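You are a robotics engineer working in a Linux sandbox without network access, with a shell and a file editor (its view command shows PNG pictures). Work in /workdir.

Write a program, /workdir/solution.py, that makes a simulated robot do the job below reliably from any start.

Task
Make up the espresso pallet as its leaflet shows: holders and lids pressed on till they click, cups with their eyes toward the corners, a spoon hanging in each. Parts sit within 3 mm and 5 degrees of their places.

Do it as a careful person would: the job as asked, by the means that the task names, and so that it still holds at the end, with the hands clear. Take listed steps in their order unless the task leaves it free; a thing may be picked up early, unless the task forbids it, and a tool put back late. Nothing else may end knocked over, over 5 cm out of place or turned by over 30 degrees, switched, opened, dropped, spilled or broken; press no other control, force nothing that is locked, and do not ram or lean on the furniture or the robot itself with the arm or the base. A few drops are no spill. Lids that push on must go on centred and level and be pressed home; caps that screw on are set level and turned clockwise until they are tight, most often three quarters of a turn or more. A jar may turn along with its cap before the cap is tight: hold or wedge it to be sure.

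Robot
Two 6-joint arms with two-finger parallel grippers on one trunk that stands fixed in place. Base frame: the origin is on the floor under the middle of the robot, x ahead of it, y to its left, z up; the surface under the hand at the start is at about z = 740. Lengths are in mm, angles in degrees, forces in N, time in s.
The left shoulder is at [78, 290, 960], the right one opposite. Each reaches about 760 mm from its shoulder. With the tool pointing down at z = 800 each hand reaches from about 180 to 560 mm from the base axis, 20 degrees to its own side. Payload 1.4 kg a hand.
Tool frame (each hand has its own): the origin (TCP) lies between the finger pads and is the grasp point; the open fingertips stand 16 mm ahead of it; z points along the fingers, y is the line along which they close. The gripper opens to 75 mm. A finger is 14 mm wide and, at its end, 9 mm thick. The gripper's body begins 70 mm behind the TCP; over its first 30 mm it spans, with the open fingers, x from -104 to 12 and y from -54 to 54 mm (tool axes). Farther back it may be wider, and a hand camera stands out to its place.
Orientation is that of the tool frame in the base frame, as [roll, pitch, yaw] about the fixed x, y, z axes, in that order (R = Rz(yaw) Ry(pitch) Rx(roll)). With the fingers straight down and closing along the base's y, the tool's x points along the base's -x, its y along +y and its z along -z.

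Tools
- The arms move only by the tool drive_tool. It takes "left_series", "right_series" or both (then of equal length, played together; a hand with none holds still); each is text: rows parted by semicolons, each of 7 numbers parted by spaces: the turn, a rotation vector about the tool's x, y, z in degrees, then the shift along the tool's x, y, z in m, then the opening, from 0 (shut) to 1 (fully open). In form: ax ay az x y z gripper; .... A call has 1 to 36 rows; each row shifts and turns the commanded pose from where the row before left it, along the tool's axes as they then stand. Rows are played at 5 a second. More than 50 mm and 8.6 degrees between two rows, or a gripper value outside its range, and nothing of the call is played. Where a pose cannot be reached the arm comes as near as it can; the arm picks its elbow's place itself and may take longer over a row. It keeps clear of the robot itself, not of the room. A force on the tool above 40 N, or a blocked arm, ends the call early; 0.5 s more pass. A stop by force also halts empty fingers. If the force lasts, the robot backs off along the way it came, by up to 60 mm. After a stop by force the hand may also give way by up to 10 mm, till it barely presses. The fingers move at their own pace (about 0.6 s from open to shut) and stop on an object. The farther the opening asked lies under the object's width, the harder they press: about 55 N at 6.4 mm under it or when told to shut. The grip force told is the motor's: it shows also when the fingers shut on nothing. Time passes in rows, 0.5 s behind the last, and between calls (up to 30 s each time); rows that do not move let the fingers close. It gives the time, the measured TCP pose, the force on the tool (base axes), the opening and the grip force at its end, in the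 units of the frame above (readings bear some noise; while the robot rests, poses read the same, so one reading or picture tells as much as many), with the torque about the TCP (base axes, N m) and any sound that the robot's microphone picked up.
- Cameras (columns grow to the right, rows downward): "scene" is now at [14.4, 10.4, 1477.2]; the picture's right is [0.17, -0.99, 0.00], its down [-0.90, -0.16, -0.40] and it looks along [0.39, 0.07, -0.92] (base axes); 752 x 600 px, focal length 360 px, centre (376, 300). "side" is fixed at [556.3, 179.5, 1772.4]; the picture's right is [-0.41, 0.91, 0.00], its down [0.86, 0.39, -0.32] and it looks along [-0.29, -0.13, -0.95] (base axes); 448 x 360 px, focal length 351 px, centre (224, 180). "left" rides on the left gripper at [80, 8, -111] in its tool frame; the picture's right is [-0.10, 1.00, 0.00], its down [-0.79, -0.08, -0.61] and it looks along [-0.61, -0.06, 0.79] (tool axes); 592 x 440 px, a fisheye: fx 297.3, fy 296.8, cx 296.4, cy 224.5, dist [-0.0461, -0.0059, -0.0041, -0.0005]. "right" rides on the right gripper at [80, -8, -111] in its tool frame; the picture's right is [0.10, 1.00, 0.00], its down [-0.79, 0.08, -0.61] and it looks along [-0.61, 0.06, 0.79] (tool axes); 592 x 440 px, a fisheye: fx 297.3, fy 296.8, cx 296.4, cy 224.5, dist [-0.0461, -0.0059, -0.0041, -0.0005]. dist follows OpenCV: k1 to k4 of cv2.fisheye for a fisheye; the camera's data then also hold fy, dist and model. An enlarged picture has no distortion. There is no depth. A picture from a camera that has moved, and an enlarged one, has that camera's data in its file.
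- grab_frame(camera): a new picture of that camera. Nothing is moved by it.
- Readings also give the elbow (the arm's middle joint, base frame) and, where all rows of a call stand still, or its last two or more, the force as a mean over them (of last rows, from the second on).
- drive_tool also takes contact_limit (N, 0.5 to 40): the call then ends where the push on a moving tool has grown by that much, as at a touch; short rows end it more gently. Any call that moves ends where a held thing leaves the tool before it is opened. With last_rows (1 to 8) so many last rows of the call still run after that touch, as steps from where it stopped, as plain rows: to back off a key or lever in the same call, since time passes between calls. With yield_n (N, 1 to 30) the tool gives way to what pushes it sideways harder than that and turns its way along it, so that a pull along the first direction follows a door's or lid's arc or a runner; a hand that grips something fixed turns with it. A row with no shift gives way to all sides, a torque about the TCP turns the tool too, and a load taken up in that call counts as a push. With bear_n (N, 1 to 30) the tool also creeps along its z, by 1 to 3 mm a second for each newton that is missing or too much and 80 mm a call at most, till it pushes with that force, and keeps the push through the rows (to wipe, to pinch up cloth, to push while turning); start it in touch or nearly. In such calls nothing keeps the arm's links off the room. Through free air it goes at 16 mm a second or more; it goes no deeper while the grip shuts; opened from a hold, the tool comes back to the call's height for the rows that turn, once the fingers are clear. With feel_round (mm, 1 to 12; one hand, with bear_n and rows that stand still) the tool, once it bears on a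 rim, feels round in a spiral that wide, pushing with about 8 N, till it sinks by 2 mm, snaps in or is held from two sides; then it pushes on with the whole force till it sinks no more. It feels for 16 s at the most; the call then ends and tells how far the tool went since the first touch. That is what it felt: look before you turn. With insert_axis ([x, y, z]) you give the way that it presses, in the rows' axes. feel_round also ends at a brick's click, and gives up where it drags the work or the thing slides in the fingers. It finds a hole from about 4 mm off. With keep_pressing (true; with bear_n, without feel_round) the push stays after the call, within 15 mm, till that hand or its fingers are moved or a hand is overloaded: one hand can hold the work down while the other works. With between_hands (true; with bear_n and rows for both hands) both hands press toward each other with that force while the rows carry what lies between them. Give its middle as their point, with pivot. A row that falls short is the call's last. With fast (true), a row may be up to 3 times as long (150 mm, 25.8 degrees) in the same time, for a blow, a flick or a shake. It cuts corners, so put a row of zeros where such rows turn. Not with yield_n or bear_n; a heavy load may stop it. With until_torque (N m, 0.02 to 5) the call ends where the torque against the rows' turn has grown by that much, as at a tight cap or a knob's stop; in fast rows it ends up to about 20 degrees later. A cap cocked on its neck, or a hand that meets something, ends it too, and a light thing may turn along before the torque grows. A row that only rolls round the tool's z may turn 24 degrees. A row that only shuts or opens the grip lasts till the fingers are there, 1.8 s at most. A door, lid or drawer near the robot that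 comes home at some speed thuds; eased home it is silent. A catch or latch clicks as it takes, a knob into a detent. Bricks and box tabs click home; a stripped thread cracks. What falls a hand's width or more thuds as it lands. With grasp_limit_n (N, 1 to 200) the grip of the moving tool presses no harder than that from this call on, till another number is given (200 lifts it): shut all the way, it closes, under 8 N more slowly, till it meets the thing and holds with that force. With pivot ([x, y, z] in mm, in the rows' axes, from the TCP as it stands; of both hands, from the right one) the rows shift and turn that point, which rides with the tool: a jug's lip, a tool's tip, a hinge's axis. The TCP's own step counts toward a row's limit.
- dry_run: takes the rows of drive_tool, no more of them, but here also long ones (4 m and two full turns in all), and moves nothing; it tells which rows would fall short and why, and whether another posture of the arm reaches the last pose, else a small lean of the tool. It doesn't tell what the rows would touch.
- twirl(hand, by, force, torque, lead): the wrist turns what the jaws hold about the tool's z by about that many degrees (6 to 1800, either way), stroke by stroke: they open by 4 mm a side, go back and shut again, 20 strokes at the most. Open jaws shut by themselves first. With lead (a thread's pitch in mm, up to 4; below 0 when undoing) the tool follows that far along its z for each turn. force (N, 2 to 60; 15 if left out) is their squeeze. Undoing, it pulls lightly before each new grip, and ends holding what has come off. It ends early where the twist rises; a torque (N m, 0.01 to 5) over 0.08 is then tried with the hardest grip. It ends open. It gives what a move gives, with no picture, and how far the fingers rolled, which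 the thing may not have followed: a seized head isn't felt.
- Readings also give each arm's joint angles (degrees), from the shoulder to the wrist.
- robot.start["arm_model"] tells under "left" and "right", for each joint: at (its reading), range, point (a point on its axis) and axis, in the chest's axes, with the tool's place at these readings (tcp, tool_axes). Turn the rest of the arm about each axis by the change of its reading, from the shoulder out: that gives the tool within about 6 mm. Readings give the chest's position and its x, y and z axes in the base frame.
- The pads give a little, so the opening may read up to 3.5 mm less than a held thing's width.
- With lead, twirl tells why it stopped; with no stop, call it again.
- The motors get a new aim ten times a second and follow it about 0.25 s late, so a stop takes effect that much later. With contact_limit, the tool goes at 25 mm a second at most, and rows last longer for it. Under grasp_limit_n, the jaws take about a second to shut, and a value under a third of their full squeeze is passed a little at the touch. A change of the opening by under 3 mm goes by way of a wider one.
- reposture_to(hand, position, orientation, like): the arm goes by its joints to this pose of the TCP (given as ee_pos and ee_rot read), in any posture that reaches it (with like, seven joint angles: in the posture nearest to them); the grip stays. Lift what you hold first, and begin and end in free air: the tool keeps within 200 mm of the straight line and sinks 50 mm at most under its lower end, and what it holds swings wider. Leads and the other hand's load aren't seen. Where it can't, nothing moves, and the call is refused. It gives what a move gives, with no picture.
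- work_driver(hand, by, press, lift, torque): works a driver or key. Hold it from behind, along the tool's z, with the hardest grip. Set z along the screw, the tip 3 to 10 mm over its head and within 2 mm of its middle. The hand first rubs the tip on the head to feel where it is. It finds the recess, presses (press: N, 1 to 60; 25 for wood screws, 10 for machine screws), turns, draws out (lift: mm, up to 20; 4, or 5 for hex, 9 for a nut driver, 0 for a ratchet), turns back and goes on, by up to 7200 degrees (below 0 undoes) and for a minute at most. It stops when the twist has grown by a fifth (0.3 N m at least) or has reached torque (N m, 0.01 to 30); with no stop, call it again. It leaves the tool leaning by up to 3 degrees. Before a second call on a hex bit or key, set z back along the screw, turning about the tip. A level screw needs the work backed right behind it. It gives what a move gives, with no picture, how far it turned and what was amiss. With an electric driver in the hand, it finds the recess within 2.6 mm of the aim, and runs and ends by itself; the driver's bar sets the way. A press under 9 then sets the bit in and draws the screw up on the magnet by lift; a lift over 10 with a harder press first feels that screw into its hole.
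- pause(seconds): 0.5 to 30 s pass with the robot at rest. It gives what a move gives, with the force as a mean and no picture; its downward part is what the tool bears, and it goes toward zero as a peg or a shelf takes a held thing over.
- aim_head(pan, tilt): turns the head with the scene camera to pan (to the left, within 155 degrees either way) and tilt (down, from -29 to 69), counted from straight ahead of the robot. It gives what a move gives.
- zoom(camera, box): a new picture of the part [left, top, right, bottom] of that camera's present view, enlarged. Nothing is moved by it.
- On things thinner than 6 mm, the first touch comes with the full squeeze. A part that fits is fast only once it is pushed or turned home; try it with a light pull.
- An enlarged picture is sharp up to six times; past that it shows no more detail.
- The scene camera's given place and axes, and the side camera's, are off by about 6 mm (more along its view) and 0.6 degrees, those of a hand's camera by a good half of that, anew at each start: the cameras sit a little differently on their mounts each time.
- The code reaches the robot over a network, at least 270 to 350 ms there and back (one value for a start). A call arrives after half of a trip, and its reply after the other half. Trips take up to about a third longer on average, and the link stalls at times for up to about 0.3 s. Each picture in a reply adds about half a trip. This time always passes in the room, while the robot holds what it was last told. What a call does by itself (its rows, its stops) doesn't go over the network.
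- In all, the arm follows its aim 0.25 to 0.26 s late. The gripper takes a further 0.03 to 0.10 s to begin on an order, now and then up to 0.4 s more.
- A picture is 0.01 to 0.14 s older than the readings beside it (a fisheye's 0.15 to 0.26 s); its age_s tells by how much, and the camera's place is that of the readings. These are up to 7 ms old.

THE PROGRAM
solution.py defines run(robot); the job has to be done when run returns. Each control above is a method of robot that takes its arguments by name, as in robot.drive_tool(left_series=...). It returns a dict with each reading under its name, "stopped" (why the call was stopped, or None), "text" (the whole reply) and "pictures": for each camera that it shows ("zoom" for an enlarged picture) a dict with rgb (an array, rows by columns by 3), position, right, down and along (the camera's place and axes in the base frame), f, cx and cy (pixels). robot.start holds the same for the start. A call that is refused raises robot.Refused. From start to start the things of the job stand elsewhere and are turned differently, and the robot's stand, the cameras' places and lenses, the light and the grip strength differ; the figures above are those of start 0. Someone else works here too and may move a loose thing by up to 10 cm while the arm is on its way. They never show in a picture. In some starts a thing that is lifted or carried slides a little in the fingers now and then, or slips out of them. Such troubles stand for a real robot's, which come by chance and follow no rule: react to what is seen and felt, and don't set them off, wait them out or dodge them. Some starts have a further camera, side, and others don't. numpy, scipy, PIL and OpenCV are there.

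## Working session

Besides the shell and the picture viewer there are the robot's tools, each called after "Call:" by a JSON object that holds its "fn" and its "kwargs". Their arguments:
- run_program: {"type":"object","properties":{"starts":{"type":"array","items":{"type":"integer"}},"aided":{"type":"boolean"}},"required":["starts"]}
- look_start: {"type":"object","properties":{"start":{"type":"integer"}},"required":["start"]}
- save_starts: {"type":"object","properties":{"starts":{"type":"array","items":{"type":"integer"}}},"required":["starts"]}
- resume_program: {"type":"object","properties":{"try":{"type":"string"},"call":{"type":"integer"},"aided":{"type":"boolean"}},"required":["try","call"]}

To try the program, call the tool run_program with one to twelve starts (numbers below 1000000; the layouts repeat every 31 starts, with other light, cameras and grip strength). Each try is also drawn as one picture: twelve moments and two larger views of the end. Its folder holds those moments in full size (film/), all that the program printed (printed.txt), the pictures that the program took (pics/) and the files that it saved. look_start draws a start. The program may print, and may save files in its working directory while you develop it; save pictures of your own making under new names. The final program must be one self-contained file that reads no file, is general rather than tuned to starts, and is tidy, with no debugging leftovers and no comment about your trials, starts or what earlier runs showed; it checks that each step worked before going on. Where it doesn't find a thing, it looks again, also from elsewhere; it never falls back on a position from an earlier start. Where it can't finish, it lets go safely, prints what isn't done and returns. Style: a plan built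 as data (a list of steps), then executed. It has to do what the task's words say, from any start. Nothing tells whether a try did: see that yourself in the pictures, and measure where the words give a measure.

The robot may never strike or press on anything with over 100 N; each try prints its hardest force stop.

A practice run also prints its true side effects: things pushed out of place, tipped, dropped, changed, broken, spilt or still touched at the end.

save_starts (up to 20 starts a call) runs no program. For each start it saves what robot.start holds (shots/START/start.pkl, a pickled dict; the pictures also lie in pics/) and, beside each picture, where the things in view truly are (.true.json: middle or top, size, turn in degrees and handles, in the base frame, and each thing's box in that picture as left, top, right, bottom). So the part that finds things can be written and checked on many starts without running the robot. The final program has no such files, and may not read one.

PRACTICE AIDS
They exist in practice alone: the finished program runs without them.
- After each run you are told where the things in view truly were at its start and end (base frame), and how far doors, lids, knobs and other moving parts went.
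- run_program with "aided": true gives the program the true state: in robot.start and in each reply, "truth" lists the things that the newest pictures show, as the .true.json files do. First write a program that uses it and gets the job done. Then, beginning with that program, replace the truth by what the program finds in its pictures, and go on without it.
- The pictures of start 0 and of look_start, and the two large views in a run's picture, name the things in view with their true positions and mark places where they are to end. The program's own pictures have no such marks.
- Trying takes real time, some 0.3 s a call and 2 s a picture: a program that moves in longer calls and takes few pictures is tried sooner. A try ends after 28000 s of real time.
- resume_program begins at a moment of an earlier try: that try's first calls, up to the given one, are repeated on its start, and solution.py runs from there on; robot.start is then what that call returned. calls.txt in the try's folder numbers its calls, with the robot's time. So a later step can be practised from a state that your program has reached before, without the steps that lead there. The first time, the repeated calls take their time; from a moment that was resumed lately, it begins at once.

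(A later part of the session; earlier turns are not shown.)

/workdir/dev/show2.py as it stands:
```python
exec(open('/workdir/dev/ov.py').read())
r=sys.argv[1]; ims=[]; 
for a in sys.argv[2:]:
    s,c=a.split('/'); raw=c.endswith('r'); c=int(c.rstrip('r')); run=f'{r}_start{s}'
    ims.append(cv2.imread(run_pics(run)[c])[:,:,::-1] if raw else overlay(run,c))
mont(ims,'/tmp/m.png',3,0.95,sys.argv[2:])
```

```bash
cd /workdir; grep -n "====\|!!" runs/025_start44/log.txt | cut -c1-200 | sed -n 13,40p; awk -F'[][]' '$2>=790 && $2<=975' runs/025_start44/log.txt | cut -c1-210
```

```text
288:[469] choose ==== move right spoon [591.2 -130.7] h0 p31 -> [311.6 12.7 850.1] H-180 base cup drop 15 cost 7.4 t967.2 cpu228 
334:[537] choose ==== move left spoon [311. 14.3] h-180 p-0 -> [459.1 147. 849.7] H0 base cup drop 8 cost 10.2 t1072.5 cpu251 
375:[600] choose ==== move right spoon [593.2 -93.7] h0 p38 -> [311.6 13. 850.3] H-180 base cup drop 15 cost 7.5 t1173.0 cpu266 
417:[661] choose ==== move left spoon [309.6 14.4] h0 p16 -> [451.3 9.7 849.6] H-0 base cup drop 8 cost 14.7 t1269.6 cpu286 
464:[727] choose ==== move left spoon [595.4 -54.6] h0 p49 -> [318.4 152.9 850. ] H180 base cup drop 15 cost 9.1 t1376.2 cpu301 
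513:[799] choose ==== move right spoon [595.2 -20.4] h13 p45 -> [311.4 8.6 851.2] H-167 base cup drop 15 cost 22.3 t1489.8 cpu327 
526:[819] !! Trouble with the spoon at corner 4: the right arm was stopped: stopped in row 8 (right hand): the held thing left the tool; the commanded pose is now the measured one.
533:[830] choose ==== move left spoon [598.5 -16.8] h-13 p49 -> [311.4 8.6 851.2] H167 base cup drop 15 cost 24.5 t1555.6 cpu339 
545:[846] !! Trouble with the spoon at corner 4: the left arm was stopped: stopped in row 1 (left hand): the held thing left the tool; the commanded pose is now the measured one.
577:[879] choose ==== straddle left spoon [460.6 145. ] h-90 p8 -> [458.5 143.9 849.4] H-90 base cup drop 0 cost 3.4 t1686.0 cpu365 
620:[914] choose ==== straddle left spoon [317.1 150.7] h-90 p8 -> [318.7 150.4 850.1] H-90 base cup drop 0 cost 3.2 t1772.1 cpu390 
640:[931] choose ==== straddle left spoon [319.6 148.1] h-90 p8 -> [318.9 149.4 849.9] H-90 base cup drop 0 cost 3.5 t1803.8 cpu399 
680:[967] !! Trouble with the spoon at corner 4: the spoon is not in its place.
681:[971] !! Trouble with the spoon at corner 4: no spoon can be brought there.
682:[974] !! Trouble with the spoon at corner 4: no spoon can be brought there.
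683:[977] !! Trouble with the spoon at corner 4: no spoon can be brought there.
715:[999] !! Trouble with the spoon at corner 4: no spoon can be brought there.
716:[1003] !! Trouble with the spoon at corner 4: no spoon can be brought there.
717:[1006] !! Trouble with the spoon at corner 4: no spoon can be brought there.
730:[1009] !! Trouble with the spoon at corner 4: no spoon can be brought there.
731:[1012] !! Trouble with the spoon at corner 4: no spoon can be brought there.
732:[1015] !! Trouble with the spoon at corner 4: no spoon can be brought there.
746:[1020] !! Not done: the spoon at corner 4 is not in place.
[791] lower [-0. 0.5 35.1 0. 0.2 0.4] 
[792] strays 1.2 0.78/51
[793] seat spoon True n27 
[797] refit plate True [384.9 76.5 767.7] y-2.6 t0.3 d[-1.7 2. 0.7 0.4] 0.59/351 0.60/355 0.61/537
[798] refit cup True [344.1 122.7 773.8] y133.0 t0.3 d[-0. -0.2 0. 0.3] 0.70/89 0.85/55 0.76/220
[799] refit spoon True [318.4 151.2 851. ] y-47.7 t3.0 d[-0.8 1.1 -0.2 -0.7] 0.72/63 0.50/39 0.79/71
[799] sight_spoon True lean [3. -0.1] tool [18.3 17.5 68.9] w 25.2 0.0 truth [] [] 
[799] survey >>>> spoon [-1.3 0.2 -0.2 -0.1 -3. -0.7] az43 c2 truth [] [] 0.93/37
[799] #### checkpoint 19 the spoon at corner 4
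[799] choose ==== move right spoon [595.2 -20.4] h13 p45 -> [311.4 8.6 851.2] H-167 base cup drop 15 cost 22.3 t1489.8 cpu327 
[804] refit rack True [594.9 -74. 740.4] y-2.7 t0.6 d[1.9 3.4 0.4 -0.4] 0.92/246 0.93/248 0.92/244
[805] refit spoon True [597.1 -16.5 815.4] y-2.2 t0.6 d[0.2 0.1 0. 0.5] 0.95/106 0.92/103
[807] refit rack True [594.1 -73.9 740.1] y-2.6 t0.5 d[-0.7 0. -0.3 0.1] 0.90/234 0.90/233 0.90/233
[808] refit spoon True [596.6 -16.4 815. ] y-1.9 t0.6 d[0.2 0.1 -0.2 0.2] 0.88/99 0.88/100
[809] settle n1 miss [-0.4 -0.8 -3.4 -0. 0.2 -0.1] 
[811] refit rack True [593.5 -70.9 740. ] y-2.3 t0.6 d[-0.6 3.1 -0.1 0.3] 0.89/254 0.89/254
[812] refit spoon True [595.5 -13.5 815. ] y-1.5 t0.7 d[0. -0. 0.1 0.1] 0.95/114 0.96/115
[815] refit rack True [593.8 -71. 739.8] y-2.4 t0.6 d[0.2 -0.1 -0.2 -0.1] 0.91/268 0.92/269
[816] refit spoon True [595.7 -13.7 815. ] y-1.5 t0.7 d[-0.1 -0.1 0.1 0.1] 0.98/129 0.98/128
[817]  drive {'grasp_limit_n': 12} F [-6.7, -4.8, 1.5] z 814.9 w 14.5  
[818] sight_load spoon True w14.5 t4.2 d[-0.2 1.3 -0.4 2.6 0.4 -2.7] SLID 0.64/57 0.33/29 0.38/33 0.61/55
[819]  drive  F [0.5, 0.2, 1.2] z 852.0 w 0.0 row 8 the held thing left the tool; the commanded pose is now the measured one 
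[819] !! Trouble with the spoon at corner 4: the right arm was stopped: stopped in row 8 (right hand): the held thing left the tool; the commanded pose is now the measured one.
[825] call_roll Head lost [('rack', array([594., -71.])), ('spoon', array([595., -13.]))] 0.50/90 0.27/49 0.27/49
[827] search_for Head rack [(([582., -71.]), -16)] 
[829] refit rack True [582.4 -72.3 744.9] y-16.0 t1.0 d[0.5 -1.7 4.9 0.4] 0.84/123 0.85/124 0.85/124
[830] refit spoon True [598. -16.6 820. ] y-17.3 t4.3 d[0.7 -0.1 0.3 -1.3] 0.57/65 0.34/35 0.62/71
[830] sight_spoon True lean [-0.1 4.2] tool [-83.6 43.3 51.7] w 25.2 0.1 truth [] [] 
[830] survey >>>> spoon [0.2 0.8 0. -4.2 -0.5 -13.2] az-178 c2 truth [] [] 0.85/40
[830] choose ==== move left spoon [598.5 -16.8] h-13 p49 -> [311.4 8.6 851.2] H167 base cup drop 15 cost 24.5 t1555.6 cpu339 
[833] refit rack True [581.5 -74.5 745. ] y-16.6 t1.1 d[-0.8 -2.2 5. -0.5] 0.85/167 0.88/169 0.86/168
[834] refit spoon True [597.3 -18.1 819.5] y-29.6 t4.9 d[0.1 0. -0.2 0.2] 0.85/99 0.83/97
[836] refit rack True [582.3 -74.1 744.9] y-16.6 t1.2 d[0.7 0.4 -0.1 0. ] 0.86/168 0.87/169
[837] refit spoon True [598.1 -18. 819.4] y-29.4 t5.0 d[0.1 -0.4 0.2 0.1] 0.85/107 0.83/105
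[839] refit rack True [582.9 -73.4 744.8] y-16.6 t1.3 d[0.7 0.7 -0.1 -0. ] 0.89/168 0.89/168
[840] refit spoon True [598.8 -17.5 819.3] y-29.2 t5.1 d[0.1 -0.3 -0. 0.2] 0.80/106 0.81/109
[841]  drive {'grasp_limit_n': 12} F [-6.8, 3.1, 0.8] z 828.2 w 17.9  
[842] sight_load spoon True w17.9 t6.1 d[-0.9 -0. -0.3 0.8 0.1 -1. ] 0.69/69 0.29/29 0.26/27 0.81/81
[844] stays rack True 0.89/136
[845] sight_load spoon w17.0 t1.3 d[0. 0. 0. -0. 0. -0.] 0.38/44 0.22/28 0.29/38 0.22/30
[846]  drive  F [-0.3, 0.4, 1.9] z 908.2 w 0.2 row 1 the held thing left the tool; the commanded pose is now the measured one 
[846] !! Trouble with the spoon at corner 4: the left arm was stopped: stopped in row 1 (left hand): the held thing left the tool; the commanded pose is now the measured one.
[853] refit rack True [582.9 -72.3 744.9] y-16.0 t1.0 d[-0. 1.1 4.9 0.6] 0.89/130 0.90/132 0.90/131
[854] refit spoon False [597.7 -16.5 819.6] y-16.0 t1.0 d[0. 0. 0. 0.] 0.16/19 0.22/25 0.18/23
[854] sight_spoon False lean [0. 0.] tool [-83.3 35. 51. ] w 9.9 0.1 truth [] [] 
[856] refit rack True [583.2 -72.5 744.7] y-16.4 t1.0 d[0.3 -0.2 -0.2 -0.4] 0.87/157 0.88/158 0.88/160
[857] refit spoon False [598.4 -16.8 819.4] y-16.4 t1.0 d[0. 0. 0. -0.] 0.09/8 0.10/10 0.13/14
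[857] sight_spoon False lean [0. 0.] tool [-82.9 76.6 50.8] w 9.9 0.1 truth [] [] 
[860] refit rack True [584.3 -65.8 735.7] y-16.8 t0.3 d[1.1 6.7 -9. -0.3] 0.89/76 0.33/28 0.85/72
[861] refit spoon False [600.5 -11.5 811.3] y-16.8 t0.3 d[0. 0. 0. 0.] 0.07/3 0.08/4 0.11/5
[861] sight_spoon False lean [0. 0.] tool [-50.3 0. 57.7] w 9.8 0.0 truth [] [] 
[861] survey >>>> spoon EXC [600.5 -68.5 664.7 0. 0. -16.8] az-105 c2 truth [] [] 0.11/5
[864] refit plate True [385.7 75.7 767.2] y-3.6 t1.6 d[0.8 -0.8 0.2 -1.1] 0.56/314 0.56/316 0.67/544
[865] refit cup True [338.4 35. 775.3] y-137.7 t1.2 d[-0.1 0.4 -0. 0.1] 0.85/113 0.74/45 0.91/269
[866] refit spoon False [310.9 11.7 853.2] y42.3 t1.2 d[0. 0. 0. 0.] 0.42/36 0.35/33 0.32/30
[866] sight_spoon False lean [0. -0.] tool [20.6 -19.4 65.8] w 9.9 0.0 truth [] [] 
[869] refit plate True [384.3 82. 767.7] y-2.8 t0.6 d[-1.4 6.3 0.5 0.9] 0.70/409 0.70/408 0.81/707
[870] refit cup True [338. 40.2 774.8] y-136.9 t0.7 d[0.3 -0.1 -0. 0. ] 0.82/103 0.53/33 0.88/252
[871] refit spoon True [307. 12.5 850.4] y43.6 t7.9 d[-4.5 -1.5 -1.7 0.1] 0.53/51 0.51/47 0.56/54
[871] sight_spoon True lean [6.1 -5.5] tool [24.3 23.4 66.1] w 9.8 0.1 truth [] [] 
[871] survey >>>> spoon [-4.3 1.9 -1.8 -5.5 -6.1 0.3] az44 c2 truth [] [] 0.65/24
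[871] #### checkpoint 20 the lid at corner 1
[871] #### checkpoint 21 the cup at corner 1
[874] refit plate True [384.7 77.3 766.9] y-2.9 t0.2 d[0.4 -4.8 -0.1 -0.2] 0.65/387 0.63/374 0.66/585
[875] refit cup True [430.7 117.9 772.8] y42.1 t0.6 d[-0.4 -0.2 0.4 -0.1] 0.80/106 0.82/45 0.79/238
[875] survey >>>> cup [0.7 -0.7 0.8 -0.1 0.6 -0. ] az52 c2 truth [] [] 0.79/238
[875] #### checkpoint 22 the spoon at corner 1
[877] refit plate True [384.8 78.5 767.5] y-3.1 t0.2 d[0.1 1.3 0.5 -0.1] 0.59/323 0.58/319 0.64/505
[878] refit cup True [430.9 118.8 772.5] y42.1 t0.2 d[-0.1 -0.2 0.1 0.1] 0.85/110 0.81/46 0.80/236
[879] refit spoon True [461. 145.1 849.1] y-138.3 t8.2 d[2.3 1.3 -0.7 -0.6] 0.63/62 0.68/57 0.83/75
[879] sight_spoon True lean [6.8 -4. ] tool [16.1 23.2 67.8] w 9.9 0.0 truth [] [] 
[879] survey >>>> spoon [-2.4 0.6 -0.6 -3.8 -6.9 -3.4] az53 c2 truth [] [] 0.79/30
[879] inspect >>>> FAULT the spoon at corner 1 is tilted by 7.9 degrees 
[879] choose ==== straddle left spoon [460.6 145. ] h-90 p8 -> [458.5 143.9 849.4] H-90 base cup drop 0 cost 3.4 t1686.0 cpu365 
[881] refit plate True [383.9 77.3 767.9] y-3.3 t0.3 d[-0.9 -1.2 0.9 -0.3] 0.80/348 0.81/351 0.84/611
[882] refit cup True [430.3 117.5 772.8] y42.0 t0.4 d[0.1 0.1 0. 0.2] 0.81/89 0.96/49 0.87/254
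[883] refit spoon True [460.6 145.1 849. ] y-141.3 t8.4 d[0.3 1.1 -0.3 -0. ] 0.62/49 0.70/55
[883] sight_spoon True lean [7.1 -3.9] tool [0.8 -1.5 43.9] w 15.2 0.1 truth [] [] 
[885] refit plate True [383.7 77.4 767.5] y-3.3 t0.1 d[-0.2 0.1 -0.4 0. ] 0.79/387 0.81/659
[886] refit cup True [430.2 117.8 772.6] y42.2 t0.4 d[0.1 0.1 0. 0.2] 0.85/99 0.80/43 0.88/259
[887] refit spoon True [460.2 145.5 848.8] y-141.0 t8.4 d[-0. 0.2 -0. 0.1] 0.74/62 0.78/66
[887] sight_spoon True lean [7.3 -3.7] tool [0.8 -2.1 21.5] w 15.2 0.1 truth [] [] 
[889]  drive {'grasp_limit_n': 4} F [5.3, -0.5, 0.4] z 873.2 w 6.2  
[890] refit spoon True [457.8 142.3 849.6] y-138.7 t4.0 d[-0. -0.8 -0.1 -0.8] 0.63/34 0.50/33 0.85/61
[890] sight_spoon True lean [-2.2 -3.7] tool [0.3 -1.1 7.6] w 6.2 0.0 truth [] [] 
[892] refit spoon True [457.4 144.7 848.7] y-138.3 t1.1 d[-0.4 1.5 -1.1 -0.5] 0.85/51 0.79/57 0.93/68
[892] sight_spoon True lean [-1.2 -0.9] tool [1.2 -1.6 7.7] w 6.2 0.1 truth [] [] 
[894] straighten >>>> ax0 n15 from [6.8 -4. ] [] to [-1.2 -0.9] [] cup [] 
[896] refit plate True [385.3 79.2 767.3] y-2.6 t1.2 d[1.6 1.7 0.3 0.7] 0.50/290 0.50/288 0.55/477
[897] refit cup True [431.1 119.7 773.9] y43.1 t0.8 d[-0.1 -0.3 0. 0.2] 0.76/94 0.89/49 0.78/224
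[898] refit spoon True [457.3 144.4 851.5] y-138.2 t2.5 d[0.1 -0. -0.2 -1.3] 0.66/67 0.73/66 0.84/83
[898] sight_spoon True lean [-0.2 -2.4] tool [22.3 20.2 63. ] w 15.0 0.1 truth [] [] 
[898] survey >>>> spoon [-0.1 0.1 -0.2 -2.4 0.2 -4. ] az43 c2 truth [] [] 0.95/39
[898] #### checkpoint 23 the lid at corner 2
[898] #### checkpoint 24 the cup at corner 2
[901] refit plate True [384.1 80.5 765.7] y-3.0 t0.4 d[-1.2 1.3 -1.3 -0.4] 0.60/378 0.63/396 0.58/540
[902] refit cup True [426.1 34.3 773.6] y-48.8 t0.7 d[-0.3 -1.3 2.7 -0.3] 0.77/103 0.87/61 0.83/243
[902] survey >>>> cup [1.6 0.3 3. 0.2 0.5 -0.8] az-44 c2 truth [] [] 0.83/243
[902] #### checkpoint 25 the spoon at corner 2
[904] refit plate True [382.7 79.8 764.9] y-2.8 t1.8 d[-1.4 -0.7 -2.1 0.3] 0.55/322 0.50/294 0.57/485
[905] refit cup True [425. 33.5 771.4] y-48.4 t1.7 d[0.1 -0.4 0.6 0.2] 0.54/70 0.93/64 0.62/179
[906] refit spoon True [450.1 7.3 849.4] y-48.5 t2.0 d[-0.5 -0.7 0.1 -0.1] 0.55/44 0.59/52 0.94/90
[906] sight_spoon True lean [-0.2 -3.3] tool [23.7 -22. 65.8] w 9.8 0.1 truth [] [] 
[906] survey >>>> spoon [0.2 -0.8 0.1 3.3 -0.2 -0.2] az-45 c2 truth [] [] 1.00/41
[906] #### checkpoint 26 the lid at corner 3
[906] #### checkpoint 27 the cup at corner 3
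[909] refit plate True [386.3 78.3 765.7] y-1.7 t0.7 d[3.6 -1.4 -1.3 1.1] 0.48/288 0.48/284 0.53/468
[910] refit cup True [345.2 122.4 773.4] y132.9 t0.8 d[0.5 -1.4 1. -0.9] 0.84/112 0.82/47 0.80/242
[910] survey >>>> cup [-0.5 -0.4 1.9 0.1 1.4 -0.4] az50 c2 truth [] [] 0.80/242
[910] #### checkpoint 28 the spoon at corner 3
[912] refit plate True [385.1 78.4 766. ] y-2.4 t1.5 d[-1.1 0.1 -1. -0.7] 0.45/252 0.44/248 0.52/424
[913] refit cup True [344.2 123.2 772.2] y132.8 t1.4 d[-0.5 0.1 0.7 0.5] 0.57/72 0.86/49 0.65/188
[914] refit spoon True [319. 151.7 849.6] y-49.2 t5.4 d[-1.7 0.3 -0.1 -1.7] 0.62/50 0.53/42 0.69/58
[914] sight_spoon True lean [4.8 4.3] tool [15.9 24.5 65.6] w 15.0 0.1 truth [] [] 
[914] survey >>>> spoon [-1.4 -1. -0.2 4.4 -4.7 -1.9] az52 c2 truth [] [] 0.63/24
[914] inspect >>>> FAULT the spoon at corner 3 is tilted by 6.4 degrees 
[914] choose ==== straddle left spoon [317.1 150.7] h-90 p8 -> [318.7 150.4 850.1] H-90 base cup drop 0 cost 3.2 t1772.1 cpu390 
[916] refit plate True [383.5 77.7 766.9] y-3.0 t0.8 d[-1.7 -0.7 -0.1 -0.5] 0.64/289 0.64/288 0.69/521
[917] refit cup True [343.1 123. 772.7] y133.2 t0.7 d[0.2 0.1 -0.1 0.9] 0.93/102 0.66/31 0.84/245
[918] refit spoon False [316.8 150.9 850. ] y-48.9 t5.9 d[0. 0. 0. -0.] 0.48/29
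[918] refit spoon True [315.3 151. 849.7] y-45.9 t7.0 d[-3.2 0.5 -0.4 1.1] 0.81/46 0.69/50 0.77/44
[918] sight_spoon True lean [3.8 6.6] tool [-0.9 -1.7 43.8] w 15.0 0.0 truth [] [] 
[920] refit plate True [383.1 77.8 766.6] y-3.1 t0.8 d[-0.3 0. -0.3 -0.1] 0.67/317 0.69/550
[921] refit cup True [342.9 123.2 772.3] y133.2 t0.7 d[0.1 0.1 -0. 0.2] 0.87/100 0.60/33 0.81/240
[922] refit spoon True [315.2 151.4 849.5] y-40.1 t6.9 d[0.1 0. 0. -0.1] 0.83/60 0.83/60
[922] sight_spoon True lean [3.8 6.5] tool [-0. -1.4 21. ] w 15.0 0.1 truth [] [] 
[924]  drive {'grasp_limit_n': 4} F [-1.1, 1.7, 1.1] z 874.6 w 5.9  
[925] refit spoon True [315.9 149.9 849.4] y-46.9 t8.2 d[-2.3 -1. -0.4 -0.1] 0.45/33 0.44/32 0.71/41
[925] sight_spoon False lean [3.8 6.5] tool [-0.5 -1.3 8. ] w 5.9 0.1 truth [] [] 
[927] straighten >>>> ax0 n13 from [4.8 4.3] [] to [3.8 6.5] [] cup [] 
[929] refit plate True [384.6 76.4 767.7] y-3.4 t0.7 d[1.5 -1.4 0.7 -0.3] 0.49/283 0.49/280 0.62/517
[930] refit cup True [344.4 122. 773.2] y132.5 t0.7 d[-0.2 0. 0.1 -0.4] 0.78/97 0.88/49 0.81/231
[931] refit spoon True [320.1 149. 850.4] y-48.0 t4.1 d[0.7 -1.3 0.1 -0.5] 0.66/68 0.86/86 0.86/86
[931] sight_spoon True lean [-4.6 0.7] tool [21.3 22. 66. ] w 15.1 0.1 truth [] [] 
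[931] survey >>>> spoon [1.5 -0.3 0.1 0.6 4.6 -0.5] az45 c2 truth [] [] 0.90/38
[931] inspect >>>> FAULT the spoon at corner 3 is tilted by 4.6 degrees 
[931] choose ==== straddle left spoon [319.6 148.1] h-90 p8 -> [318.9 149.4 849.9] H-90 base cup drop 0 cost 3.5 t1803.8 cpu399 
[933] refit plate True [383.7 78. 766.5] y-2.9 t0.9 d[-0.8 1.6 -0.5 0.4] 0.67/302 0.68/304 0.68/513
[934] refit cup True [343.3 123.3 772.5] y132.9 t0.7 d[0. -0.1 -0.1 0. ] 0.93/102 0.50/28 0.73/213
[935] refit spoon True [319.5 149.7 850.1] y-47.8 t4.3 d[0. 0. -0. -0.2] 0.70/50 0.76/54
[935] sight_spoon True lean [-4.2 0.6] tool [-1.8 -1. 43.8] w 15.1 0.1 truth [] [] 
[937] refit plate True [382.9 77.8 766.5] y-3.0 t1.0 d[-0.8 -0.2 0. -0.1] 0.66/326 0.66/542
[938] refit cup True [342.7 123.1 772.6] y133.3 t0.7 d[0.2 -0. -0. 0.4] 0.92/108 0.65/37 0.76/224
[939] refit spoon True [318.7 149.6 850.1] y-47.8 t4.1 d[-0. 0.2 -0. -0.4] 0.74/54 0.74/54
[939] sight_spoon True lean [-4.1 0.9] tool [0.1 -1.8 21.1] w 15.1 0.1 truth [] [] 
[941]  drive {'grasp_limit_n': 4} F [0.0, -0.7, 1.3] z 875.2 w 5.8  
[942] refit spoon True [317.1 149.6 849.4] y-47.0 t3.3 d[-0.9 -1.2 -0.6 -0.3] 0.54/33 0.85/50 0.85/50
[942] sight_spoon True lean [-3.3 2. ] tool [-0.2 -0.9 8.3] w 5.8 0.0 truth [] [] 
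[944] refit spoon True [317.2 150.3 850.6] y-46.6 t8.3 d[-0.8 -0.4 0.6 0.1] 0.74/39 0.70/40 0.84/32
[944] sight_spoon True lean [-0.2 9. ] tool [0.8 -1.3 8. ] w 5.8 0.0 truth [] [] 
[946] straighten >>>> ax0 n15 from [-4.6 0.7] [] to [-0.2 9. ] [] cup [] 
[948] refit plate True [383.7 76.2 768.2] y-3.5 t0.6 d[0.8 -1.6 1.2 -0.5] 0.48/273 0.47/271 0.59/495
[949] refit cup True [343.7 121.8 773.7] y132.7 t0.6 d[-0.1 -0. -0. -0.1] 0.76/94 0.92/58 0.81/233
[950] refit spoon True [319. 149.1 851.2] y-48.1 t1.8 d[0.4 -0.8 0.4 -0.8] 0.64/55 0.64/58 0.88/84
[950] sight_spoon True lean [-2.2 1. ] tool [20.4 19.1 67.2] w 15.3 0.1 truth [] [] 
[950] survey >>>> spoon [0.9 -0.2 0.4 1. 2.2 -0.8] az45 c2 truth [] [] 0.93/38
[950] #### checkpoint 29 the lid at corner 4
[950] #### checkpoint 30 the cup at corner 4
[952] refit plate True [385.1 75.4 767.3] y-4.1 t1.4 d[1.4 -0.7 0.3 -0.6] 0.49/315 0.48/315 0.58/571
[953] refit cup True [337.7 35.5 775.4] y-137.6 t0.7 d[-0.2 0.7 0.1 0.6] 0.80/108 0.76/29 0.90/266
[953] survey >>>> cup [1.3 -0.8 2. -0.4 0.6 1.5] az-44 c2 truth [] [] 0.90/266
[953] #### checkpoint 31 the spoon at corner 4
[955] refit plate True [385.1 75.2 767. ] y-3.4 t1.4 d[-0. -0.2 -0. 0.7] 0.56/325 0.56/321 0.58/496
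[956] refit cup True [338.1 35. 773.6] y-137.0 t1.4 d[-0.2 0.3 0.1 -0.1] 0.61/73 0.64/25 0.70/198
[957] refit spoon False [312.2 11. 851.9] y43.0 t1.4 d[0. 0. 0. 0.] 0.42/41 0.45/41 0.39/41
[957] sight_spoon False lean [6.1 -5.5] tool [25.4 -20.3 63. ] w 15.3 0.0 truth [] [] 
[959] refit plate True [383.6 75.4 767.6] y-3.7 t1.2 d[-1.5 0.2 0.6 -0.3] 0.64/404 0.65/409 0.64/733
[960] refit cup True [336.2 35.1 774.1] y-137.2 t1.2 d[-0.1 -0.2 0.1 0.1] 0.72/83 0.89/31 0.75/215
[961] refit spoon False [309.8 11.4 852.2] y42.8 t1.2 d[0. 0. 0. -0.] 0.28/25 0.28/24 0.21/18
[961] sight_spoon False lean [6.1 -5.5] tool [31.8 3.1 63. ] w 15.3 0.0 truth [] [] 
[965] refit plate True [384.2 81.7 767. ] y-2.6 t0.9 d[0.5 6.3 -0.6 1.1] 0.62/353 0.62/350 0.68/581
[966] refit cup True [338. 40.3 773.2] y-136.7 t0.8 d[0.4 -0.2 0.1 -0.6] 0.64/78 0.59/26 0.67/191
[967] refit spoon False [312. 15.2 851. ] y43.3 t0.8 d[0. 0. 0. -0.] 0.42/43 0.49/48 0.46/46
[967] sight_spoon False lean [6.1 -5.5] tool [27.3 22.8 63.6] w 9.8 0.1 truth [] [] 
[967] survey >>>> spoon EXC [-270.4 -13.6 662.6 0. 0. -136.2] az-135 c2 truth [] [] 0.46/46
[967] inspect >>>> FAULT the spoon at corner 4 EXC 
[967] !! Trouble with the spoon at corner 4: the spoon is not in its place.
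[971] !! Trouble with the spoon at corner 4: no spoon can be brought there.
[974] !! Trouble with the spoon at corner 4: no spoon can be brought there.
```

```bash
cd /workdir; awk -F'[][]' '$2>=560 && $2<=700' runs/025_start17/log.txt | cut -c1-210; grep -n "====\|!!" runs/025_start17/log.txt | cut -c1-200 | sed -n 14,36p
```

```text
[560] refit spoon True [540.4 -219.3 815.5] y2.0 t0.2 d[-0.1 -0. -0. 0.1] 0.91/85 0.91/85
[561]  drive {'grasp_limit_n': 12} F [0.1, -0.1, 1.1] z 821.5 w 18.2  
[562] sight_load spoon True w18.2 t0.2 d[-0.2 0.2 -0.2 -0.2 0.1 0.1] 0.30/19 0.25/16 0.58/38 0.89/56
[564] stays rack True 0.85/287
[565] sight_load spoon True w18.2 t0.2 d[0.1 -0. -0.1 0. -0.2 -0. ] 0.90/93 0.90/94 0.68/73 0.90/94
[567] refit plate True [369.5 69.8 766.9] y-0.3 t0.2 d[0.4 -2. -0.1 -0.2] 0.91/616 0.91/615 0.88/1106
[568] refit cup True [325.7 26.7 771.6] y-135.3 t0.2 d[-0.2 -0.3 0.2 -0. ] 0.93/113 0.90/95 0.91/246
[569] sight_load spoon True w18.2 t0.4 d[0. 0. -0. -0. 0.1 0. ] 0.94/98 0.93/97
[572] refit plate True [368.8 70.3 767.1] y-0.2 t0.1 d[-0.7 0.5 0.2 0.1] 0.92/566 0.89/1031
[573] refit cup True [325. 27. 771.9] y-135.2 t0.2 d[-0.1 -0.2 0.1 0. ] 0.96/88 0.87/90 0.90/198
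[574] sight_load spoon True w18.2 t0.3 d[-0. 0. -0. -0. -0.1 0. ] 0.93/96 0.93/96
[576] refit plate True [368.5 70.8 766.5] y-0.2 t0.1 d[-0.3 0.5 -0.5 0.1] 0.91/556 0.89/1030
[577] refit cup True [324.6 27.3 771.5] y-135.1 t0.2 d[-0.1 -0.2 0.1 0. ] 0.95/86 0.88/91 0.90/200
[578] sight_load spoon True w18.2 t0.4 d[0. -0. 0. -0. -0. 0.] 0.94/97 0.94/97
[580] refit plate True [367.4 71.5 766.7] y-0.1 t0.1 d[-1.2 0.6 0.1 0.1] 0.89/552 0.88/1017
[581] refit cup True [323.5 27.8 771.8] y-134.9 t0.1 d[-0. -0.1 0.1 0.1] 0.97/86 0.89/86 0.92/197
[582] sight_load spoon True w18.2 t0.3 d[0. -0. -0. -0. 0. 0.] 0.94/97 0.94/97
[583] line_up n17 0 [0.2 -0.3 59.5 -0.2 -0.2 0.1] 
[587] lower [0.2 -0. 52.9 -0.2 -0.2 0.1] 
[588] strays 0.5 1.00/57
[589] lower [-0.5 -0.3 51.2 -0.2 -0.2 0.1] 
[590] strays 0.4 1.00/55
[591] lower [-0.6 -0.2 49.8 -0.2 -0.2 0.1] 
[592] strays 0.9 1.00/55
[595] lower [0.2 -0. 46. -0.2 -0.2 0.1] 
[596] strays 0.8 1.00/54
[598] lower [0.6 0.8 42.6 -0.2 -0.2 0.1] 
[599] strays 0.7 1.00/54
[600] lower [0.1 0.5 41.4 -0.2 -0.2 0.1] 
[601] strays 0.7 1.00/54
[603] lower [-0.2 1. 39.2 -0.2 -0.2 0.2] 
[604] strays 0.1 1.00/52
[606] lower [0.3 1.6 35.4 -0.1 -0.2 0.2] 
[607] strays 0.4 1.00/53
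[608] seat spoon True n25 
[612] refit plate True [367.8 71. 766.6] y-0.4 t0.2 d[0.4 -0.5 -0.1 -0.3] 0.84/484 0.84/482 0.85/734
[613] refit cup True [323.6 27.8 771.9] y-134.7 t0.1 d[-0. 0.2 0.1 0.5] 0.82/108 0.92/59 0.84/247
[614] refit spoon True [295.9 -0.6 849. ] y43.5 t7.2 d[-1.6 -1.9 -0.3 -1.6] 0.57/55 0.54/50 0.91/72
[614] sight_spoon True lean [6.7 2.4] tool [16.4 16.2 70. ] w 24.9 0.1 truth [] [] 
[614] survey >>>> spoon [-2.4 -0.2 -0.3 2.5 -6.6 -1.7] az48 c2 truth [] [] 0.92/34
[614] choose ==== move left spoon [295.9 -0.8] h0 p-0 -> [437.6 140.3 849.8] H180 base cup drop 15 cost 8.7 t1175.4 cpu276 
[618] refit plate True [369.8 68.9 769.6] y-0.4 t0.8 d[2. -2.1 2.6 -0. ] 0.89/469 0.88/466 0.81/766
[619] refit cup True [325.5 25.6 775.3] y-135.1 t0.5 d[-0.1 -0.2 0.2 -0.4] 0.79/79 0.87/40 0.69/191
[620] refit spoon True [297.3 -2.1 852.5] y43.5 t6.7 d[0.1 -0.1 0.1 0.3] 0.95/63 0.94/62
[623] refit plate True [369.5 68.3 769.3] y-0.4 t0.8 d[-0.3 -0.6 -0.3 -0. ] 0.85/436 0.80/757
[624] refit cup True [324.7 24.8 775.1] y-135.0 t0.4 d[-0.5 -0.2 0.1 0.1] 0.57/28 0.94/44 0.62/141
[625] refit spoon True [296.7 -2.8 852.6] y43.6 t6.7 d[-0. 0.2 0.2 0. ] 0.92/65 0.93/66
[627] refit plate True [368.6 66.8 769. ] y-0.6 t0.9 d[-0.9 -1.5 -0.3 -0.1] 0.82/374 0.81/702
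[628] refit cup False [323.7 23.3 775.1] y-135.1 t0.5 d[0. 0. 0. 0.] 0.41/16
[629] refit spoon True [295.9 -4.1 852.4] y43.5 t6.7 d[-0. -0.1 -0.3 0. ] 0.86/66 0.90/69
[630]  drive {'grasp_limit_n': 12} F [-0.6, 1.4, -0.4] z 860.3 w 18.0  
[631] sight_load spoon True w18.0 t6.3 d[0.2 0.1 0.1 -0.1 0.3 0. ] 0.96/53 0.91/50
[633] stays cup True 0.95/75
[634] sight_load spoon True w18.0 t0.1 d[0.1 -0.1 0.1 -0. -0.1 0. ] 0.96/82 0.97/83 0.74/65 0.94/80
[637] refit plate True [368.3 72.9 767.9] y-0.3 t0.6 d[-0.4 6.2 -1.1 0.3] 0.91/487 0.90/486 0.81/855
[638] refit cup True [412.9 115.4 773.6] y46.7 t0.6 d[-0.1 0.3 0.4 -0.7] 0.98/80 0.99/102 0.90/190
[639] sight_load spoon True w17.6 t2.3 d[0.5 -0.2 0.3 -1.5 -0.3 0. ] 0.87/73 0.87/73 0.71/63 0.86/72
[642] refit plate True [367.8 72.1 767.9] y-0.5 t0.6 d[-0.4 -0.9 -0. -0.2] 0.84/440 0.82/796
[643] refit cup True [412.5 114.5 773.8] y46.4 t0.7 d[-0.1 0.1 0. -0.1] 0.99/84 0.91/84 0.91/175
[644] sight_load spoon True w17.6 t0.6 d[-0. -0. 0. -0. -0. 0.] 0.86/72 0.87/73 0.79/69 0.83/70
[646] refit plate True [367.6 72. 767.7] y-0.5 t0.7 d[-0.2 -0.1 -0.1 -0.1] 0.87/451 0.82/798
[647] refit cup True [412.4 114.4 773.7] y46.4 t0.7 d[0.1 0. 0.1 0.1] 0.99/81 0.95/86 0.91/172
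[648] sight_load spoon True w17.6 t0.8 d[0. -0. 0. -0. -0. 0.] 0.79/66 0.83/70 0.70/62 0.83/70
[649] line_up n13 0 [0.5 0.3 60.2 -0.1 -0. -0. ] 
[654] lower [0.3 -0.1 52.1 -0.2 -0. 0.1] 
[655] strays 0.5 1.00/61
[655] lower [0.3 -0.8 51.7 -0.1 0.1 0.1] 
[656] strays 0.5 1.00/61
[658] lower [0.3 -0.2 49.4 -0.2 -0. 0.1] 
[659] strays 0.0 1.00/63
[661] lower [0. -0.3 46.6 -0.1 -0.1 0.2] 
[662] strays 0.5 1.00/64
[664] lower [-1.2 -0.9 43.2 -0.2 0.4 0.1] 
[665] strays 6.2 0.80/51
[666]  drive  F [-6.0, 2.0, -2.2] z 902.2 w 0.1 row 2 the held thing left the tool; the commanded pose is now the measured one ['heard: thud']
[666] seat spoon EXC n17 
[666] !! Trouble with the spoon at corner 1: the left arm was stopped: stopped in row 2 (left hand): the held thing left the tool; the commanded pose is now the measured one.
[673] refit plate True [369.6 69. 767.1] y-0.6 t0.3 d[2. -2.9 0.1 -0.1] 0.70/410 0.71/412 0.79/665
[674] refit cup True [324.7 25.7 772.4] y-135.2 t0.4 d[-0. 0.1 0. -0. ] 0.90/119 0.69/43 0.93/271
[675] refit spoon False [298.1 -0.9 849.6] y44.8 t0.4 d[0. 0. 0. 0.] 0.45/40 0.41/37 0.43/36
[675] sight_spoon False lean [-0. -0.] tool [15.1 -28.2 71. ] w 24.9 0.1 truth [] [] 
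[678] refit plate True [367.8 71.4 766.3] y-0.2 t0.2 d[-1.8 2.4 -0.8 0.4] 0.75/453 0.75/453 0.77/676
[679] refit cup True [323.4 27.7 771.9] y-134.1 t0.4 d[0.2 0. -0. 0.7] 0.85/110 0.68/43 0.88/260
[680] refit spoon False [297.7 0.6 849.2] y45.9 t0.4 d[0. 0. 0. -0.] 0.42/41 0.47/41 0.40/40
[680] sight_spoon False lean [-0. 0.] tool [20. 15.8 69.4] w 24.9 0.0 truth [] [] 
[683] refit plate True [370.1 69.7 766.3] y-0.6 t0.1 d[2.2 -1.7 0. -0.4] 0.85/557 0.85/556 0.83/986
[684] refit cup True [325.2 26.4 771.9] y-134.7 t0.5 d[-0.2 0.1 0.2 -0.1] 0.95/117 0.81/52 0.87/252
[685] refit spoon False [298.8 -0.5 849. ] y45.3 t0.5 d[0. 0. 0. 0.] 0.30/25 0.28/22 0.28/23
[685] sight_spoon False lean [0. 0.] tool [27.7 -6.2 69.1] w 24.9 0.0 truth [] [] 
[685] survey >>>> spoon EXC [-261.7 0.5 662.6 0. 0. -134.7] az177 c2 truth [] [] 0.28/23
[689] refit plate True [367.7 71.4 765.8] y-0.1 t0.8 d[-2.3 1.7 -0.5 0.5] 0.61/346 0.61/342 0.52/418
[690] refit cup False [412.3 114.1 771.5] y46.8 t0.8 d[0. 0. 0. 0.] 0.12/15
[691] refit spoon True [436.5 137. 850.3] y-134.8 t7.8 d[-1.7 -3.2 1.3 -1.4] 0.56/61 0.53/39 0.55/58
[691] sight_spoon False lean [-0. -0.] tool [20. 19.5 68.9] w 10.1 0.0 truth [] [] 
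[693] refit plate True [368.4 72.7 767.6] y-0.2 t0.5 d[0.7 1.4 1.8 -0.1] 0.74/370 0.74/368 0.63/502
[694] refit cup False [413. 115.4 773.5] y46.7 t0.5 d[0. 0. 0. 0.] 0.12/11
[695] refit spoon True [441.7 147.1 849.7] y-133.2 t8.8 d[3.3 5.3 -1.4 0.1] 0.39/13 0.72/36 0.70/35
[695] sight_spoon True lean [9.2 0.8] tool [-16.3 -3.6 70.4] w 10.1 0.0 truth [] [] 
[695] survey >>>> spoon [-6.3 -1.4 -1.5 0.6 -9.3 3. ] az1 c2 truth [] [] 0.64/23
[695] #### checkpoint 17 the spoon at corner 2
[695] choose ==== move right spoon [539.6 -181.5] h-13 p24 -> [435.4 2.2 849.1] H167 base cup drop 15 cost 22.9 t1344.3 cpu312 
327:[545] choose ==== move right spoon [537.9 -218. ] h0 p16 -> [299.4 2.6 849.1] H-180 base cup drop 15 cost 6.0 t1080.7 cpu255 
375:[614] choose ==== move left spoon [295.9 -0.8] h0 p-0 -> [437.6 140.3 849.8] H180 base cup drop 15 cost 8.7 t1175.4 cpu276 
411:[666] !! Trouble with the spoon at corner 1: the left arm was stopped: stopped in row 2 (left hand): the held thing left the tool; the commanded pose is now the measured one.
435:[695] choose ==== move right spoon [539.6 -181.5] h-13 p24 -> [435.4 2.2 849.1] H167 base cup drop 15 cost 22.9 t1344.3 cpu312 
486:[771] choose ==== move left spoon [536.6 -104.2] h0 p53 -> [298.8 141.4 849.8] H180 base cup drop 15 cost 10.7 t1454.6 cpu332 
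533:[840] choose ==== move right spoon [537.8 -148.8] h0 p16 -> [301. -2.4 849.8] H-180 base cup drop 15 cost 6.1 t1556.5 cpu346 
595:[933] !! Trouble with the cup at corner 1: the cup is not in its place.
618:[1154] !! Trouble with the cup at corner 1: no cup can be brought there.
641:[1374] !! Trouble with the cup at corner 1: no cup can be brought there.
664:[1591] !! Trouble with the cup at corner 1: no cup can be brought there.
687:[1804] !! Stopped: the cup at corner 1 could not be placed.
689:[1807] !! Not done: the cup at corner 1 is not in place.
```

```bash
cd /workdir; export OMP_NUM_THREADS=1 OPENBLAS_NUM_THREADS=1; python3 dev/show2.py 025 17/648 17/655r 17/659r 17/662r 17/665r 17/689r; sed -n '/^ *649 /,/^ *668 /p' runs/025_start17/calls.txt | cut -c1-330
```

```text
649 1252.9 s drive_tool
650 1253.9 s drive_tool
651 1255.0 s drive_tool
652 1256.1 s drive_tool
653 1257.1 s drive_tool
654 1258.2 s drive_tool
655 1258.5 s zoom
656 1259.2 s zoom
657 1260.5 s drive_tool
658 1261.6 s drive_tool
659 1262.0 s zoom
660 1263.3 s drive_tool
661 1264.4 s drive_tool
662 1264.7 s zoom
663 1266.1 s drive_tool
664 1267.7 s drive_tool
665 1268.0 s zoom
666 1270.0 s drive_tool
667 1271.4 s pause
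668 1272.7 s drive_tool
```

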